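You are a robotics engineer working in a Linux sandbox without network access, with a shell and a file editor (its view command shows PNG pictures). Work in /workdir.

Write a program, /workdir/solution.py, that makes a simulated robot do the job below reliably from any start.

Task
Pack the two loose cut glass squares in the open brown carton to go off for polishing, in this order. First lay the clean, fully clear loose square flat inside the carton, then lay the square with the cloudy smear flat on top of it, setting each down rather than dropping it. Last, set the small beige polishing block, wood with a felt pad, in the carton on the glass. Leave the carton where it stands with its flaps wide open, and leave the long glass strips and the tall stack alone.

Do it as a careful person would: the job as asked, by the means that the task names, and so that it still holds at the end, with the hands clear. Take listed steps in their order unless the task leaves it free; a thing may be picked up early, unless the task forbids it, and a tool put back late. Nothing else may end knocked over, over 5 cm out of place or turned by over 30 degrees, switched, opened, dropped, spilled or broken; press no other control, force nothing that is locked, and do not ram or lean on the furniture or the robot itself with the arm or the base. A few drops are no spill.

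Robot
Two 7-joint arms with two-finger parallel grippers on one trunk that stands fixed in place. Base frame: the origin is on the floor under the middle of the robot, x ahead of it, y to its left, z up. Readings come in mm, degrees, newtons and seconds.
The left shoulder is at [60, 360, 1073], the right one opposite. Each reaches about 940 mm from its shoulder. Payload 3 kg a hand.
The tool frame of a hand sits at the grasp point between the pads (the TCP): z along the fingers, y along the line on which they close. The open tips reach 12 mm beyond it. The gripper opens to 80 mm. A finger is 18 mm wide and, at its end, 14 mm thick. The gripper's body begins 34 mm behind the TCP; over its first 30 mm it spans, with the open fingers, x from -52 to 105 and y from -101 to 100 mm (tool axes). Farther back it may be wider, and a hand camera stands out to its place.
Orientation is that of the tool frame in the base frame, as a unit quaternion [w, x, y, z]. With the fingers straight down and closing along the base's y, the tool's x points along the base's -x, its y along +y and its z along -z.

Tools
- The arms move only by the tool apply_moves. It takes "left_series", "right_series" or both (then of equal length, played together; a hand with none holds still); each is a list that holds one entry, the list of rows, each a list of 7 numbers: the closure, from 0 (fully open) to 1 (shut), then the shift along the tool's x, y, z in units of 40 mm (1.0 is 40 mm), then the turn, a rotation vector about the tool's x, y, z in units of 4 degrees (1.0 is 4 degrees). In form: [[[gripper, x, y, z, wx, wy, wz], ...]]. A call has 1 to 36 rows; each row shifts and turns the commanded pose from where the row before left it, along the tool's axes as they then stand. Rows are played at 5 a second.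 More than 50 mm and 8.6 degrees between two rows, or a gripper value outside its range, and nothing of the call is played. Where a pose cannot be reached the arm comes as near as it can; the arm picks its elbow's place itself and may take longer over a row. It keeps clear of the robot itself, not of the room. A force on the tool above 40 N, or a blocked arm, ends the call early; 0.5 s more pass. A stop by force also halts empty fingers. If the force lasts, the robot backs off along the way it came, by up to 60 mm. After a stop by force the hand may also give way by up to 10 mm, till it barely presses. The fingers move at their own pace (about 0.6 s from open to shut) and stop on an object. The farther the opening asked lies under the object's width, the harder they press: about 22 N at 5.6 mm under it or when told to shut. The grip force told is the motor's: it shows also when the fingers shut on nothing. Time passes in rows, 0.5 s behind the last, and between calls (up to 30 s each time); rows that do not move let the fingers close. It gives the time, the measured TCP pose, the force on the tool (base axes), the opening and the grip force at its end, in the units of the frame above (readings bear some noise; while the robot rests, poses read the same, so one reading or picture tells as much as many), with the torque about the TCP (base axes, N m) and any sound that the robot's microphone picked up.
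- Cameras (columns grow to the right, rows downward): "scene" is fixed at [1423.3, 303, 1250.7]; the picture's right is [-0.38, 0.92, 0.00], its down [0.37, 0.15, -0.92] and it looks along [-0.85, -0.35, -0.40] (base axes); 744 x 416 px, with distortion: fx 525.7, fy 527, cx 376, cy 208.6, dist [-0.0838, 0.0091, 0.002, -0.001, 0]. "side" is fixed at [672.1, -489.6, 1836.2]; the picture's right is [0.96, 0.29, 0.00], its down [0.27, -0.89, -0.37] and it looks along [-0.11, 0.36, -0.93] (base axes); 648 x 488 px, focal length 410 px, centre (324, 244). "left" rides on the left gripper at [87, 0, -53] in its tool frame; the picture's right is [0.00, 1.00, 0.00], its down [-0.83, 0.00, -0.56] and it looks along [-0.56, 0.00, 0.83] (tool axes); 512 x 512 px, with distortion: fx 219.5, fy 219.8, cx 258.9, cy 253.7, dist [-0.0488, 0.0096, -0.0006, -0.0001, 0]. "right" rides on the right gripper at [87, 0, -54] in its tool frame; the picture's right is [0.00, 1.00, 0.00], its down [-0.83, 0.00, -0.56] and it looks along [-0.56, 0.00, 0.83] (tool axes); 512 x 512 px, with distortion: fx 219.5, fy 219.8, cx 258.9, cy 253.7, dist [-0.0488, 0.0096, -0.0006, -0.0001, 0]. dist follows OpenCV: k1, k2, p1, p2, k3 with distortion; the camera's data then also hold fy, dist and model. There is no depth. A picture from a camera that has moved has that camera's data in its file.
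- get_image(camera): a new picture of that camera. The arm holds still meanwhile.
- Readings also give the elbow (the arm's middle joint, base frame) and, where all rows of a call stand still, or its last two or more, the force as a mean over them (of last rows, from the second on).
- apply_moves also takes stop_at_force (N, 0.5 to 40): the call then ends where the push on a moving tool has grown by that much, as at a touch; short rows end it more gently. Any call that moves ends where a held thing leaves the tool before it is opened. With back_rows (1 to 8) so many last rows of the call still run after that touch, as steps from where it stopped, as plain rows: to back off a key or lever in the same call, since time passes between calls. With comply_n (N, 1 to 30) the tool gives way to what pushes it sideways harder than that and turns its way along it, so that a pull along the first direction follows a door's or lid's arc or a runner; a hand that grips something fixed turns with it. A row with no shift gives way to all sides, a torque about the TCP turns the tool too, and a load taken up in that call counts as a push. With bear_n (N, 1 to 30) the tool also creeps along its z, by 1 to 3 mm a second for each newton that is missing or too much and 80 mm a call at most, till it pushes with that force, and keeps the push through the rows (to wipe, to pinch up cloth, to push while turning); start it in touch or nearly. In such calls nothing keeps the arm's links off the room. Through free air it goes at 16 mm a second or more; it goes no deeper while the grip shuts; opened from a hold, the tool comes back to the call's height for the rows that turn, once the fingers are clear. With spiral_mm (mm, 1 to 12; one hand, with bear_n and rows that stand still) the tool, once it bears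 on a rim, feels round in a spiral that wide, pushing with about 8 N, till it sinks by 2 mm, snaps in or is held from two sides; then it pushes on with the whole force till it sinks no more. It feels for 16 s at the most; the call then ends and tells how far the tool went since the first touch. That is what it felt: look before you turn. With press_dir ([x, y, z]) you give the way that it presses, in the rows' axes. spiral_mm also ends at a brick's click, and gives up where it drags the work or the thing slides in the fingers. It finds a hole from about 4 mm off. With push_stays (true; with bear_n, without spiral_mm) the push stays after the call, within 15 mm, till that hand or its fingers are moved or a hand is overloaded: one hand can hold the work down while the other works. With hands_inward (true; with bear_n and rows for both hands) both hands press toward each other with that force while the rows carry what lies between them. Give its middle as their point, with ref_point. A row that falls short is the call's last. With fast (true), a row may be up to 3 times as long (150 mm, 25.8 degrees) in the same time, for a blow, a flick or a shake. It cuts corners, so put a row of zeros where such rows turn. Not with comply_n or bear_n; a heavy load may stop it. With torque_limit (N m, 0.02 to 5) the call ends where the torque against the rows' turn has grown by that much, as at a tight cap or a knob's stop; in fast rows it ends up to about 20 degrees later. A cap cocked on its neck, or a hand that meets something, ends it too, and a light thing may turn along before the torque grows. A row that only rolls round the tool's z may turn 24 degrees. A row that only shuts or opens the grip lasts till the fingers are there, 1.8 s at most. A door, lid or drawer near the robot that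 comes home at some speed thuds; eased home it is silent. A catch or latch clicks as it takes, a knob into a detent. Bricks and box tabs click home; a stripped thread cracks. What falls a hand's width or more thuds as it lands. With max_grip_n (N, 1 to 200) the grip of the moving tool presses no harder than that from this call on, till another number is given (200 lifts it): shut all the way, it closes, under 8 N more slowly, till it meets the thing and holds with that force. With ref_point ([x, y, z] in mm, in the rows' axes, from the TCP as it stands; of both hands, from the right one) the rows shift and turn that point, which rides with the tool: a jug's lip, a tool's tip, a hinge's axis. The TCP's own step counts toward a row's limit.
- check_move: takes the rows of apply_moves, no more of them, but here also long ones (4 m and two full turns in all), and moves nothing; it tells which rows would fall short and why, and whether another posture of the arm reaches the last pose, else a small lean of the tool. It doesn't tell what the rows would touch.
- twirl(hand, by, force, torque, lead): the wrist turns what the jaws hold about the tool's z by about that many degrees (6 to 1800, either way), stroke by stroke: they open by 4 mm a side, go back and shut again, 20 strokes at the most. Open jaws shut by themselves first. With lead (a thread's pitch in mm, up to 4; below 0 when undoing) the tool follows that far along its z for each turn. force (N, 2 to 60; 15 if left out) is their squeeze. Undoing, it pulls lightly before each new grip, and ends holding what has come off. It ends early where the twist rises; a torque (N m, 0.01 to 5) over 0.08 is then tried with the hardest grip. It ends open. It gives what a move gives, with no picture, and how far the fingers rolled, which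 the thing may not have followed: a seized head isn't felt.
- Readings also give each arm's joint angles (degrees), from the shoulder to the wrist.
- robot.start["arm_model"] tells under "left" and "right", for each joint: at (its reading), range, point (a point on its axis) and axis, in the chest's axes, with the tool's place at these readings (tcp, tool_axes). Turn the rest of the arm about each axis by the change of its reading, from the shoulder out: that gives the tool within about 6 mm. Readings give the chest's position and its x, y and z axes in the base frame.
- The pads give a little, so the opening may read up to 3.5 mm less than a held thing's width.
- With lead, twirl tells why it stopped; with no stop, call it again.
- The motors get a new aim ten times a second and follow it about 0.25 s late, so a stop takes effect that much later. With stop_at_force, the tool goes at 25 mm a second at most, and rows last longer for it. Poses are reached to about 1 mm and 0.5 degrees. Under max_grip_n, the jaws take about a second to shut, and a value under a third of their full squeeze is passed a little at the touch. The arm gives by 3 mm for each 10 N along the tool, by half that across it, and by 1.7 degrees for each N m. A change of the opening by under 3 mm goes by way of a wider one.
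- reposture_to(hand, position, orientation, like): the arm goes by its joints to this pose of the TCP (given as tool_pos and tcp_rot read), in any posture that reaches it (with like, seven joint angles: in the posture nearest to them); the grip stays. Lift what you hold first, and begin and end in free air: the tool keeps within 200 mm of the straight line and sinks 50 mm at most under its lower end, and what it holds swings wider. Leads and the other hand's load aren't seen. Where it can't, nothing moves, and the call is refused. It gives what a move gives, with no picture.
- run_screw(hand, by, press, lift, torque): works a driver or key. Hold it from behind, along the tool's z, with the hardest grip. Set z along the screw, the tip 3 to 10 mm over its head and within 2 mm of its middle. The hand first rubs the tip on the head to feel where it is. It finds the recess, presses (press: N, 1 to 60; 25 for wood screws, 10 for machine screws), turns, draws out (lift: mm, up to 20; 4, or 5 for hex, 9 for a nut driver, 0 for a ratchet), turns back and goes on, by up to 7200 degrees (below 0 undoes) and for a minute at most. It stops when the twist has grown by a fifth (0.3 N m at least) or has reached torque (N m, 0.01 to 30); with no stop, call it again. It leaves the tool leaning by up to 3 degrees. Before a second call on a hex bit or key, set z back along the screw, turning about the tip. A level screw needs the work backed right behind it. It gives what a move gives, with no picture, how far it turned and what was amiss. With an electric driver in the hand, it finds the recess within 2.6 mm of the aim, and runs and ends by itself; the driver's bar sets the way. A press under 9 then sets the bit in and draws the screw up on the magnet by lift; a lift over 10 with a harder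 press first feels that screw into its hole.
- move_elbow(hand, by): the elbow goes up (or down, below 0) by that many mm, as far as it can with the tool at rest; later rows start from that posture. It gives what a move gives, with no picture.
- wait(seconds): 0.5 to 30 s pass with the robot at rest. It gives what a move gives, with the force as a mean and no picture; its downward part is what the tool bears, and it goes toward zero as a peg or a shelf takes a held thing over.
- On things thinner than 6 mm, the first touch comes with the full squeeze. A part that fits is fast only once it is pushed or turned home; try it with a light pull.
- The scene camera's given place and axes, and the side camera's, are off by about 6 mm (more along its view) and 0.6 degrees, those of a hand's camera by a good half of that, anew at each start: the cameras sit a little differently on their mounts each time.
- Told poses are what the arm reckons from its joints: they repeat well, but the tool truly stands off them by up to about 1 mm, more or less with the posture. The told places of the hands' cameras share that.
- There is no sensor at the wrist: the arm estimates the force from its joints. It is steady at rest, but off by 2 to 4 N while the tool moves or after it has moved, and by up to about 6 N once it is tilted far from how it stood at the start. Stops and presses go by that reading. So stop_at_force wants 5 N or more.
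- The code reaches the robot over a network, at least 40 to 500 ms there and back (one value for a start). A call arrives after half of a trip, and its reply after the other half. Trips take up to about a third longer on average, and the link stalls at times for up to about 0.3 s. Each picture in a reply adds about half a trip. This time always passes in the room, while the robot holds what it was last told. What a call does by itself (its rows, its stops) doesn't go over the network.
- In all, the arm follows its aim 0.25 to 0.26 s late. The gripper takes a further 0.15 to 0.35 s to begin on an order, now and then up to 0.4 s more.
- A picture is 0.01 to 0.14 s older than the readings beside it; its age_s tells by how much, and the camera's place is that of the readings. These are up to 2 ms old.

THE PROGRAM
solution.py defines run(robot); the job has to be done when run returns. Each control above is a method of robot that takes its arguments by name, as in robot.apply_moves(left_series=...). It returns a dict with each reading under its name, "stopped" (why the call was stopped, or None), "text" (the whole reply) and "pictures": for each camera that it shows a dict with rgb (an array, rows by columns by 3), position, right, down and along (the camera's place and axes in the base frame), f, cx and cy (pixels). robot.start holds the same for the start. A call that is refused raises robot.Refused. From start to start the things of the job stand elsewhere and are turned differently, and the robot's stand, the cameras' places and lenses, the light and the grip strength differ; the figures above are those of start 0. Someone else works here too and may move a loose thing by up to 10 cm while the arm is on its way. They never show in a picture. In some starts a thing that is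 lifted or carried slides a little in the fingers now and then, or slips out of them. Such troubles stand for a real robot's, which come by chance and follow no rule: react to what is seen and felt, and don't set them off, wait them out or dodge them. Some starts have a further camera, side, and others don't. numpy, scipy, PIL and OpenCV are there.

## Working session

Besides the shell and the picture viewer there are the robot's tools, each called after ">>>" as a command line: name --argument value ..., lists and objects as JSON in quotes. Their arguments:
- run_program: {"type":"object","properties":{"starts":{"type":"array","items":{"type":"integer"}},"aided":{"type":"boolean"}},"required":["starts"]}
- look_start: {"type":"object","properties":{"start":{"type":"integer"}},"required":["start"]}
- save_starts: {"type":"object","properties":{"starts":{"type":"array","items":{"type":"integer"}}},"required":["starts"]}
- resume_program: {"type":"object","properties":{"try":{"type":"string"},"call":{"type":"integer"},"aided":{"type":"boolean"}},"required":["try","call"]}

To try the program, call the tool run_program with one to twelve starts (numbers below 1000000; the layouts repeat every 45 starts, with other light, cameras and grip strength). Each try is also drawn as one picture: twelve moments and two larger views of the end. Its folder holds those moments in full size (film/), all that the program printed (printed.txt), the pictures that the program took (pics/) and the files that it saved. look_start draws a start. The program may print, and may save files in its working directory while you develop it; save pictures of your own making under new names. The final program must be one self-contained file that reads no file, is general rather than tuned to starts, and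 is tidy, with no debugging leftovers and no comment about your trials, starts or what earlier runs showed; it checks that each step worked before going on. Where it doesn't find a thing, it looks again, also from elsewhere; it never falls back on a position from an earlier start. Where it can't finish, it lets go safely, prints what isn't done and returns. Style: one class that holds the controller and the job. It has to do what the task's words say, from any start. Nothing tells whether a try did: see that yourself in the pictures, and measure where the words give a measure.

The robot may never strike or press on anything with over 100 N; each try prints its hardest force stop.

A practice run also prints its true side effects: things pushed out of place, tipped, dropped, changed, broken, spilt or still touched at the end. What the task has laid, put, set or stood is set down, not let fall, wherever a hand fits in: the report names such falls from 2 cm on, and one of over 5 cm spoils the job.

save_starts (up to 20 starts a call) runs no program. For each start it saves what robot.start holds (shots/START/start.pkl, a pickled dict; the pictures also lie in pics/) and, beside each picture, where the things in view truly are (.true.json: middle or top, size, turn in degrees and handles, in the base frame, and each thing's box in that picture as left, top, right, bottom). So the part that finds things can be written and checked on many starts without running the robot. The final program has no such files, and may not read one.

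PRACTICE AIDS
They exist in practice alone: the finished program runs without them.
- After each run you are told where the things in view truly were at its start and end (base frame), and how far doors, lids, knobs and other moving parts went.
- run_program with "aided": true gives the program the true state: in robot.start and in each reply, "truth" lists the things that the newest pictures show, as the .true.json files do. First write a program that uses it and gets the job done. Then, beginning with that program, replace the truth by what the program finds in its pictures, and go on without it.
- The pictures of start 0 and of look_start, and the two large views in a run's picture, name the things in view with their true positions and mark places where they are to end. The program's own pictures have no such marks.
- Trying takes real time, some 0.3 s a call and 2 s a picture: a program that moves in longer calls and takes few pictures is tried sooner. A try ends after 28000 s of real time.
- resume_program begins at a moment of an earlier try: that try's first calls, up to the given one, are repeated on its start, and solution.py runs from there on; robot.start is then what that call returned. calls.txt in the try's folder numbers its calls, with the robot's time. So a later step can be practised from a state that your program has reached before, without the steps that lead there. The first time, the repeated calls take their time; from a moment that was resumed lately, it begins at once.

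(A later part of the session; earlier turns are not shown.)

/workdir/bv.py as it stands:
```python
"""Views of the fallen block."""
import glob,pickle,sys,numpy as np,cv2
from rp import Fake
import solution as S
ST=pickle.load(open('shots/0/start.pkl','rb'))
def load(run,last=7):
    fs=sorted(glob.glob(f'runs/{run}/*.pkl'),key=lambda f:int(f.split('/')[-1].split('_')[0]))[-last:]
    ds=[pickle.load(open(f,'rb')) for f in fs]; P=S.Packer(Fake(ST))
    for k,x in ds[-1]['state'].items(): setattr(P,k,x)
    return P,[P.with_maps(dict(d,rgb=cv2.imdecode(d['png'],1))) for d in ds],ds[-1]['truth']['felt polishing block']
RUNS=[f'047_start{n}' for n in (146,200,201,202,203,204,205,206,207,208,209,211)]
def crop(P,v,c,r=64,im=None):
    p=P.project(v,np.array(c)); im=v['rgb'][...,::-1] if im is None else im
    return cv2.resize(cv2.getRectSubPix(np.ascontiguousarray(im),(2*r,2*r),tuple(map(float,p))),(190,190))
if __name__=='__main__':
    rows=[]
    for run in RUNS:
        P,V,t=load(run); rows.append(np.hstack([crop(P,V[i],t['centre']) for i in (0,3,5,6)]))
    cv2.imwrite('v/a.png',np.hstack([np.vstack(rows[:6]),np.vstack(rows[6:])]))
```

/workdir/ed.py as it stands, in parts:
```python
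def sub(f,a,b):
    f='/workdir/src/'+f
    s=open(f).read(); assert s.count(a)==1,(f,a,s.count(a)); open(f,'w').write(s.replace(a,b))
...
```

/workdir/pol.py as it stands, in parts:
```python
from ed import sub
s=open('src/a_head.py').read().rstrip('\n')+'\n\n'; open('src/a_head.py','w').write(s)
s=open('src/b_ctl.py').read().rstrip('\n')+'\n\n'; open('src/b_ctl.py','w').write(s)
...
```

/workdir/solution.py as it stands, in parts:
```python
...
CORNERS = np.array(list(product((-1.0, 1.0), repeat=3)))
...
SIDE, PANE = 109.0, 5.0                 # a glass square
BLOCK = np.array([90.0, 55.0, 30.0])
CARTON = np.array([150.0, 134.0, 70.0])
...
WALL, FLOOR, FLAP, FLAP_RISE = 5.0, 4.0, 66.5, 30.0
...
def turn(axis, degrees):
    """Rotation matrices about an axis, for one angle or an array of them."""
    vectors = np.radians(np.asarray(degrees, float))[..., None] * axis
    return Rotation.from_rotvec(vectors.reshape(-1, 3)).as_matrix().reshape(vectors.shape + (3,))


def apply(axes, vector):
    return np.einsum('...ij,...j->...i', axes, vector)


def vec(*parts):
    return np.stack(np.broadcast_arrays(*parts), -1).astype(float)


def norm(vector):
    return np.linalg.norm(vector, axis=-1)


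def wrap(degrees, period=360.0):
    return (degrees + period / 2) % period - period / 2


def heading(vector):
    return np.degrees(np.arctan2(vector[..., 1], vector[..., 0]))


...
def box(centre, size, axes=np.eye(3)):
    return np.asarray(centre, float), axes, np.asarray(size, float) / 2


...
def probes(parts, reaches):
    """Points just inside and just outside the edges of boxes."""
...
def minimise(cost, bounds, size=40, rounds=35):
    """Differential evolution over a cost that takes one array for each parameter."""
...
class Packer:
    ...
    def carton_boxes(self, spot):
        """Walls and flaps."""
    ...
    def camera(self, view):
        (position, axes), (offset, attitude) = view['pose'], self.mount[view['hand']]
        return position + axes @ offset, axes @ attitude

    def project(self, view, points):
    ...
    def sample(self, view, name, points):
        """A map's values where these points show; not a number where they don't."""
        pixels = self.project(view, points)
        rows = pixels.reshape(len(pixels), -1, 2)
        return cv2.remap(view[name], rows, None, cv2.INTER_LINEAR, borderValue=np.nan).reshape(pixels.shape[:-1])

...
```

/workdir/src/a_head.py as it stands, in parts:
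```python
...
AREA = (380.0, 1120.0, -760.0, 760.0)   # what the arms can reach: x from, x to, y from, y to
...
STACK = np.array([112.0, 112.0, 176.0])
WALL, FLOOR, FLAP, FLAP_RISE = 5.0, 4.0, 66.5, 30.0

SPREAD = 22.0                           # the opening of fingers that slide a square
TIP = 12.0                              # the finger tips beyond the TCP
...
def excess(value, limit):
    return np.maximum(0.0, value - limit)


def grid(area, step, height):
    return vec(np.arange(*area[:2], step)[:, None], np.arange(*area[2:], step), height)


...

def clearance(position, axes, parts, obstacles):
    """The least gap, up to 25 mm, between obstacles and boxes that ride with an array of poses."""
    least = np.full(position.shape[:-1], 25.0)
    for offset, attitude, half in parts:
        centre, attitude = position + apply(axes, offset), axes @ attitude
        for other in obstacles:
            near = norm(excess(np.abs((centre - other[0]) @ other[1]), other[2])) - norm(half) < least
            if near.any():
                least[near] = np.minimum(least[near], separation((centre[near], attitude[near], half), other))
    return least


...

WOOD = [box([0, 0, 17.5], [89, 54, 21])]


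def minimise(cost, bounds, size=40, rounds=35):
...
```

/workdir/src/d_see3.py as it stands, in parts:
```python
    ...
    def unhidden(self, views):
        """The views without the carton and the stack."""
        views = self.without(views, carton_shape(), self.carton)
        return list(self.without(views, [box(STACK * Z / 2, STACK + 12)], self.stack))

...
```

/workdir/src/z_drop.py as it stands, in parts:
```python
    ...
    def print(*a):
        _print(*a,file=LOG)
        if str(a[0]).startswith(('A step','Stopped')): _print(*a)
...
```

```bash
cd /workdir && cp -r src src_old6 && cat > fb.py <<'E'
"""Prototype: pose of a fallen block."""
import time,sys
from bv import *
from solution import *
FELT=7.0
PARTS=[box([0,0,FELT/2],BLOCK-[2,2,FELT+1]),box([0,0,(FELT-BLOCK[2])/2],[*BLOCK[:2],FELT])]
LIES=[np.eye(3),turn(X,180),turn(X,90),turn(Y,90)]
def entry(origin,rays,half):
    slope=1/(rays+1e-9); middle=-origin*slope; width=half*np.abs(slope)
    a,b=middle-width,middle+width
    enter=np.maximum(np.maximum(a[...,0],a[...,1]),a[...,2]); leave=np.minimum(np.minimum(b[...,0],b[...,1]),b[...,2])
    return np.where(enter<leave,enter,np.inf)
K=dict(mis=1.0,bias=0.15,g=0.4,felt=1.0)
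def match(P,views,centre,axes,reaches):
    pairs=np.array(probes(PARTS,reaches)).astype(np.float32); total=0
    points=centre[:,None,None]+pairs@np.swapaxes(axes,1,2)[:,None]
    for view in views:
        eye=P.camera(view)[0]
        local=apply(np.swapaxes(axes,1,2),eye-centre).astype(np.float32)[:,None,None]
        wood,felt=(entry(local-c.astype(np.float32),pairs-local,h.astype(np.float32)) for c,_,h in PARTS)
        label=np.where(np.isinf(np.minimum(wood,felt)),0,np.where(wood<felt,1,2))
        grey,brown,depth=(P.sample(view,n,points) for n in ('grey','brown','depth'))
        seen=np.minimum(wood,felt)[:,0]*norm(pairs[0]-local[:,0])<depth[:,0]+6
        step=np.minimum(1,np.abs(grey[:,0]-grey[:,1])/K['g']+np.abs(brown[:,0]-brown[:,1]))
        wrong=np.select([label==1,label==2],[1-brown,K['felt']*brown]).mean(1)
        total+=np.nan_to_num(seen*((label[:,0]!=label[:,1])*(step-K['bias'])-K['mis']*wrong)).mean(-1)
    return total/len(views)
def with_depth(P,view):
    n=len(view['grey']); u,v=np.meshgrid(np.arange(n),np.arange(n))
    Km=np.array([[view['f'],0,view['cx']],[0,view.get('fy',view['f']),view['cy']],[0,0,1]])
    xy=cv2.undistortPoints(np.stack([u,v],-1).reshape(-1,1,2).astype(np.float32),Km,np.array(view['dist'],float)).reshape(n,n,2)
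    eye,A=P.camera(view); rays=np.dstack([xy,np.ones((n,n))]); rays=(rays/norm(rays)[...,None])@A.T
    d=np.min([entry((eye-c)@R,rays@R,h) for c,R,h in P.carton_boxes(P.carton)+P.fixtures[:1]],0)
    return dict(view,depth=np.minimum(d,2000).astype(np.float32))
def pose(P,lie,x,y,yaw,a,b):
    axes=turn(Z,yaw)@turn(Y,a)@turn(X,b)@lie
    inside=(np.abs((vec(x,y,0)-P.carton*[1,1,0])@turn(Z,P.carton[2]))<CARTON/2).all(-1)
    return vec(x,y,P.top+inside*(FLOOR+2*PANE)+np.abs(axes[...,2,:])@BLOCK/2),axes
def fit(P,views,guess):
    res=[]
    for lie in LIES:
      for yaw in (0,90,180,270):
        for tilt in (0,1):
            g=np.r_[guess[:2],yaw,0,0]; spread=np.array([45,45,50,50*tilt,45*tilt])
            s,g=minimise(lambda*v:-match(P,views,*pose(P,lie,*v),[4]),np.column_stack([g-spread,g+spread]),20,20)
            res.append((s,g,lie,tilt))
    out=[]
    for s,g,lie,tilt in sorted(res,key=lambda e:e[0])[:5]:
        spread=np.array([10,10,12,12*tilt,12*tilt])
        s,g=minimise(lambda*v:-match(P,views,*pose(P,lie,*v),[1.5,3]),np.column_stack([g-spread,g+spread]),24,25)
        out.append((-s,*pose(P,lie,*g)))
    return sorted(out,key=lambda e:-e[0])
def draw(P,v,c,A):
    im=v['rgb'][...,::-1].copy()
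    for (o,_,h),col in zip(PARTS,[(0,0,255),(0,255,0)]):
        q=P.project(v,c+(o+CORNERS*h)@A.T)
        for i in range(8):
            for j in range(i):
                if bin(i^j).count('1')==1: cv2.line(im,tuple((q[i]*16).astype(int)),tuple((q[j]*16).astype(int)),col,1,cv2.LINE_AA,4)
    return im
if __name__=='__main__':
    rows=[]; rng=np.random.default_rng(0)
    for run in RUNS:
        P,V,t=load(run); V=[with_depth(P,v) for v in V]; t0=time.time()
        out=fit(P,[V[i] for i in (3,5,6)],np.array(t['centre'])+rng.uniform(-25,25,3))
        print(run,'tilt',t['tilt'],'%.0fs'%(time.time()-t0),' | '.join('%.3f e%.0f t%.0f y%.0f'%(s,norm(c-t['centre']),np.degrees(np.arccos(np.clip(A[2,2],-1,1))),wrap(heading(A[:,0])-t['yaw'],180)) for s,c,A in out),flush=True)
        rows.append(np.hstack([crop(P,V[i],t['centre'],im=draw(P,V[i],*out[0][1:])) for i in (0,3,5,6)]))
    cv2.imwrite('v/a.png',np.hstack([np.vstack(rows[:6]),np.vstack(rows[6:])]))
E
python3 fb.py
```

```text
047_start146 tilt 45 4s 0.271 e1 t46 y-0 | 0.267 e1 t45 y0 | 0.258 e3 t43 y2 | 0.195 e11 t53 y25 | 0.192 e12 t53 y25
047_start200 tilt 180 4s 0.426 e1 t179 y1 | 0.419 e2 t178 y1 | 0.413 e0 t180 y-0 | 0.413 e0 t180 y-0 | 0.169 e16 t174 y24
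047_start201 tilt 138 4s 0.254 e1 t140 y0 | 0.252 e1 t140 y0 | 0.177 e3 t142 y-0 | 0.106 e21 t43 y-75 | 0.073 e5 t138 y89
047_start202 tilt 90 4s 0.257 e1 t92 y3 | 0.249 e2 t90 y-1 | 0.248 e2 t90 y-1 | 0.123 e27 t30 y-9 | 0.081 e38 t12 y13
047_start203 tilt 180 4s 0.456 e4 t172 y0 | 0.456 e5 t171 y0 | 0.446 e1 t180 y0 | 0.446 e1 t180 y0 | 0.386 e6 t171 y-3
047_start204 tilt 45 5s 0.247 e21 t28 y-84 | 0.226 e9 t38 y-89 | 0.207 e22 t34 y-89 | 0.186 e26 t24 y-27 | 0.184 e35 t37 y80
047_start205 tilt 90 4s 0.277 e2 t90 y0 | 0.158 e41 t163 y3 | 0.151 e31 t160 y-0 | 0.093 e44 t180 y1 | 0.093 e44 t180 y1
047_start206 tilt 180 4s 0.481 e4 t172 y0 | 0.479 e4 t172 y0 | 0.450 e1 t180 y0 | 0.450 e1 t180 y0 | 0.398 e7 t172 y-3
047_start207 tilt 90 4s 0.320 e1 t90 y-1 | 0.299 e19 t112 y8 | 0.222 e4 t156 y-1 | 0.222 e5 t154 y-2 | 0.178 e86 t46 y-34
047_start208 tilt 90 4s 0.354 e7 t108 y-1 | 0.325 e1 t90 y-1 | 0.220 e31 t43 y49 | 0.220 e31 t43 y48 | 0.210 e31 t42 y49
047_start209 tilt 0 4s 0.420 e5 t5 y-1 | 0.414 e7 t12 y-2 | 0.409 e7 t12 y-2 | 0.400 e1 t0 y-2 | 0.400 e1 t0 y-2
047_start211 tilt 180 4s 0.424 e3 t178 y-0 | 0.424 e3 t178 y1 | 0.402 e3 t180 y-0 | 0.402 e3 t180 y-0 | 0.196 e26 t174 y-88
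```

```bash
cd /workdir && cat > fb2.py <<'E'
from fb import *
def fit(P,views,guess):
    obstacles=P.obstacles(False)[1:]
    def search(lie,g,spread,reaches):
        def cost(*v):
            c,A=pose(P,lie,*v); room=clearance(c,A,[box([0,0,0],BLOCK)],obstacles)
            return 0.005*(np.minimum(np.hypot(*v[3:]),excess(room,2))+excess(-2,room))+0.0005*np.hypot(*v[3:])-match(P,views,c,A,reaches)
        return (*minimise(cost,np.column_stack([g-spread,g+spread]),24,25),lie)
    res=[search(lie,np.r_[guess[:2],yaw,0,0],np.array([45,45,50,tilt,tilt]),[4]) for lie in LIES for yaw in (0,90,180,270) for tilt in (0,50)]
    res=[search(lie,g,np.array([10,10,12,12,12]),[1.5,3]) for _,g,lie in sorted(res,key=lambda e:e[0])[:5]]
    return [(-s,*pose(P,lie,*g)) for s,g,lie in sorted(res,key=lambda e:e[0])]
def show(out,t): return ' | '.join('%.3f e%.0f t%.0f y%.0f'%(s,norm(c-t['centre']),np.degrees(np.arccos(np.clip(A[2,2],-1,1))),wrap(heading(A[:,0])-t['yaw'],180)) for s,c,A in out)
def guess_of(P,views):
    points=grid((P.edge+20,*AREA[1:]),5,P.top+20)
    votes=ndimage.gaussian_filter(np.nansum([P.sample(v,'brown',points) for v in P.unhidden(views)],0),3,mode='constant')
    return points.reshape(-1,3)[votes.argmax()],votes.max()
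if __name__=='__main__':
    rng=np.random.default_rng(0)
    for run in RUNS:
        P,V,t=load(run); V=[with_depth(P,v) for v in V]; t0=time.time()
        g,s=guess_of(P,V[2:5]); inside=t['foot_top_z'][0]>805
        print(run,'guess err',(g-t['centre']).round()[:2],'%.2f'%s,'inside',inside)
        out=fit(P,V[2:] if not inside else V,g if not inside else P.carton)
        print('   tilt',t['tilt'],'%.0fs'%(time.time()-t0),show(out,t),flush=True)
        out=fit(P,V[:5],g if inside else P.carton)
        print('   other',show(out[:2],t),flush=True)
E
python3 fb2.py
```

```text
047_start146 guess err [ 7. 19.] 2.27 inside False
   tilt 45 9s 0.249 e1 t46 y-1 | 0.248 e1 t44 y-0 | 0.246 e1 t46 y-1 | 0.246 e1 t46 y-1 | 0.144 e1 t48 y1
   other 0.097 e128 t29 y46 | 0.050 e91 t32 y-47
047_start200 guess err [-11. -46.] 0.94 inside False
   tilt 180 9s 0.382 e0 t180 y0 | 0.382 e0 t180 y0 | 0.382 e0 t180 y0 | 0.381 e0 t180 y0 | 0.077 e16 t173 y24
   other 0.103 e286 t34 y-59 | 0.103 e286 t34 y-59
047_start201 guess err [ -29. -142.] 0.32 inside True
   tilt 138 12s 0.220 e1 t138 y1 | 0.220 e1 t139 y1 | 0.220 e1 t138 y1 | 0.220 e1 t138 y1 | 0.217 e1 t138 y1
   other 0.016 e154 t125 y-53 | 0.015 e147 t141 y-52
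047_start202 guess err [ 4. -5.] 1.91 inside False
   tilt 90 10s 0.224 e1 t91 y-20 | 0.223 e2 t91 y-15 | 0.131 e17 t115 y15 | -0.096 e41 t6 y18 | -0.096 e43 t3 y20
   other 0.140 e170 t6 y81 | 0.122 e175 t4 y80
047_start203 guess err [-16.  22.] 0.57 inside False
   tilt 180 9s 0.422 e1 t179 y0 | 0.422 e1 t179 y0 | 0.421 e1 t179 y0 | 0.421 e1 t179 y0 | 0.375 e1 t179 y-2
   other 0.049 e207 t29 y-31 | 0.048 e207 t29 y-31
047_start204 guess err [ 36. 582.] 0.24 inside True
   tilt 45 14s 0.203 e44 t13 y-2 | 0.201 e44 t14 y-2 | 0.201 e45 t11 y-2 | 0.162 e21 t24 y-31 | 0.111 e22 t25 y53
   other 0.019 e547 t100 y48 | 0.018 e548 t97 y47
047_start205 guess err [17. -2.] 1.71 inside False
   tilt 90 9s 0.257 e2 t91 y0 | 0.256 e2 t91 y0 | 0.055 e44 t180 y0 | 0.054 e43 t178 y0 | 0.054 e43 t179 y0
   other 0.104 e211 t16 y-41 | 0.101 e195 t21 y49
047_start206 guess err [-19.  12.] 0.53 inside False
   tilt 180 8s 0.415 e1 t179 y0 | 0.414 e1 t179 y0 | 0.414 e1 t179 y0 | 0.412 e2 t177 y1 | 0.331 e2 t178 y-3
   other 0.045 e202 t17 y-48 | 0.024 e227 t18 y12
047_start207 guess err [ -1. -16.] 1.90 inside False
   tilt 90 9s 0.320 e2 t91 y0 | 0.319 e2 t91 y-0 | 0.106 e9 t91 y2 | 0.101 e5 t154 y-1 | 0.100 e5 t155 y-2
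   other 0.093 e138 t30 y55 | 0.088 e137 t17 y8
047_start208 guess err [4. 1.] 2.45 inside False
   tilt 90 9s 0.274 e1 t91 y-0 | 0.266 e7 t108 y-0 | 0.094 e4 t150 y-2 | 0.090 e3 t151 y-1 | 0.031 e24 t50 y26
   other 0.115 e142 t21 y51 | 0.114 e142 t21 y51
047_start209 guess err [-132.  -47.] 0.22 inside True
   tilt 0 13s 0.349 e1 t2 y-1 | 0.347 e0 t0 y-1 | 0.344 e1 t2 y-1 | 0.331 e5 t8 y-2 | 0.329 e13 t14 y-3
   other 0.110 e130 t178 y88 | 0.109 e130 t178 y88
047_start211 guess err [  23. -155.] 0.32 inside True
   tilt 180 12s 0.342 e3 t178 y0 | 0.342 e3 t178 y0 | 0.342 e3 t178 y0 | 0.341 e3 t178 y0 | 0.127 e27 t180 y-87
   other -0.007 e121 t103 y-4 | -0.012 e186 t180 y-1
```

```bash
cd /workdir && cat > t.py <<'E'
from fb2 import *
P,V,t=load('047_start204'); V=[with_depth(P,v) for v in V]
obstacles=P.obstacles(False)[1:]
res=[]
for yaw in range(0,360,45):
    g=np.r_[t['centre'][:2],yaw,45,0]; sp=np.array([5,5,25,6,20])
    s,g=minimise(lambda*v:-match(P,V,*pose(P,LIES[0],*v),[1.5,3]),np.column_stack([g-sp,g+sp]),24,25)
    c,A=pose(P,LIES[0],*g); print(yaw,'%.3f'%-s,g.round(),c.round(),clearance(c[None],A[None],[box([0,0,0],BLOCK)],obstacles), '%.3f'%match(P,V,c[None],A[None],[4])[0]); res.append((s,c,A))
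_,c,A=min(res,key=lambda e:e[0])
o=fit(P,V,P.carton)[0]
cv2.imwrite('v/a.png',np.vstack([np.hstack([crop(P,v,t['centre'],im=draw(P,v,*q)) for v in V]) for q in ((c,A),o[1:])]))
E
python3 t.py
```

```text
0 0.091 [757. 153.  -5.  44.   5.] [757. 153. 857.] [-3.75730888] 0.200
45 0.102 [757. 148.  64.  39. -20.] [757. 148. 860.] [-9.97916858] 0.247
90 0.104 [760. 150. 104.  50. -11.] [760. 150. 861.] [-3.02323689] 0.231
135 0.072 [760. 148. 160.  39.  -4.] [760. 148. 855.] [-9.37079716] 0.208
180 0.086 [754. 148. 199.  47.   2.] [754. 148. 857.] [-0.69555039] 0.214
225 0.118 [754. 153. 218.  40.   4.] [754. 153. 856.] [-5.95265287] 0.236
270 0.345 [759. 154. 290.  44.   0.] [759. 154. 856.] [-1.11207153] 0.406
315 0.347 [759. 154. 290.  44.  -0.] [759. 154. 856.] [-1.46822303] 0.406
```

View /workdir/v/a.png

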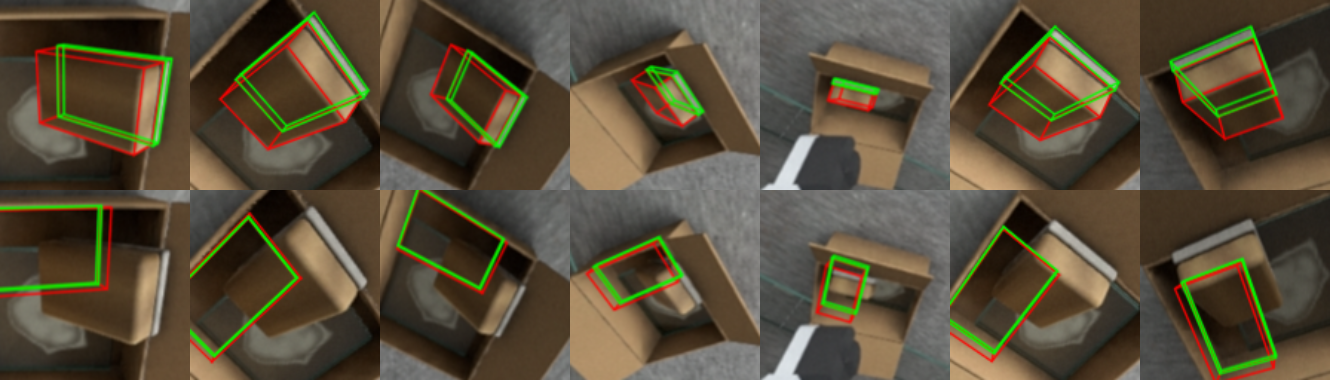

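```bash
cd /workdir && cat ed.py && sed -n 60,82p src/z_aided.py && python3 - <<'E'
from ed import sub
A='src/a_head.py'
sub(A,"WALL, FLOOR, FLAP, FLAP_RISE = 5.0, 4.0, 66.5, 30.0\n","WALL, FLOOR, FLAP, FLAP_RISE = 5.0, 4.0, 66.5, 30.0\nLIFT = np.array([0, 30, 60, 100])[:, None] * Z\n")
sub(A,'''def clearance(''','''def entry(origin, rays, half):
    """How far along rays a box about the zero point is met; endless where it is missed."""
    middle, width = -origin / (rays + 1e-9), half / np.abs(rays + 1e-9)
    enter, leave = (middle - width).max(-1), (middle + width).min(-1)
    return np.where(enter < leave, enter, np.inf)


def clearance(''')
sub(A,'''WOOD = [box([0, 0, 17.5], [89, 54, 21])]
''','''WOOD = [box([0, 0, 17.5], [89, 54, 21])]
WOOD_AND_FELT = [box([0, 0, 3.5], [88, 53, 22]), box([0, 0, -11.5], [90, 55, 7])]     # from the block's middle
''')
E
```

```text
def sub(f,a,b):
    f='/workdir/src/'+f
    s=open(f).read(); assert s.count(a)==1,(f,a,s.count(a)); open(f,'w').write(s.replace(a,b))
def between(f,a,b,new):
    f='/workdir/src/'+f
    s=open(f).read(); i=s.index(a); j=s.index(b,i+1) if b else len(s); open(f,'w').write(s[:i]+new+s[j:])
        r=super().shows_packed(v,n); print('PACKED',n,r,s.truth and [s.truth[NAMES[n]][k] for k in ('tilt','foot_top_z')]); return r
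    def plan_touch(s,way):
        p,A=super().plan_touch(way); print('touch plan',way[0],way[-1],'yaw %.0f pitch %.0f'%(heading(A[-1][:,1])-90,np.degrees(np.arccos(-A[-1][2,2]))),'st %.0f'%s.stretch('right',p,A)[0].max()); return p,A
    def pack_square(s,n): s.cur=n; return super().pack_square(n)
    def pack_block(s,n): s.cur='block'; return super().pack_block(n)
    def true_grip(s,plan):
        g=s.truth[NAMES[s.cur]]; p,R=s.pose('left'); c=(np.array(g['centre'])-p)@R
        def yaw(l):
            A=R@square_grip(plan['roll'],l,0,0)[1].T
            return min(abs(wrap(heading(A[:,0])-g['yaw'],90)),abs(wrap(heading(A[:,1])-g['yaw'],90)))
        lean=min(plan['lean']+np.arange(-20,20,0.1),key=lambda l:yaw(l)+0.01*abs(l-plan['lean']))
        H=square_grip(plan['roll'],lean,0,0)[1]; q=-H@c
        bite=(q[0]+SIDE/2)/H[0,2]
        return np.array([lean,q[1]-bite*H[1,2],bite])
    def measure_grip(s,view,plan):
        g=super().measure_grip(view,plan); o,A=square_grip(plan['roll'],*g); p,R=s.pose('left')
        print('grip',np.array(g),'centre err',(-o@A-(np.array(s.truth[NAMES[s.cur]]['centre'])-p)@R)[[0,2]] if s.truth else '','#',s.n); return g
    def mark(s,tag):
        if not s.truth: return print(tag,'t %.0f'%s.readings['t'],'op',s.readings['left_opening'])
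        g=s.truth[NAMES[s.cur]]; p,R=s.pose('left')
        print(tag.ljust(7),'t %.0f'%s.readings['t'],'inhand',(np.array(g['centre'])-p)@R,'yaw',g['yaw'],'tilt',g['tilt'],g['foot_top_z'],'carton',-s.err('carton',s.carton),'op',s.readings['left_opening'],'st %.0f'%s.stretch('left',p,R)[0])
def run(robot):
    d=Dev(robot); d.run(); print('end t',d.readings['t'],'calls',d.calls)Traceback (most recent call last):
  File "<stdin>", line 3, in <module>
  File "/workdir/ed.py", line 3, in sub
    s=open(f).read(); assert s.count(a)==1,(f,a,s.count(a)); open(f,'w').write(s.replace(a,b))
      ~~~~^^^
FileNotFoundError: [Errno 2] No such file or directory: '/workdir/src/src/a_head.py'
```

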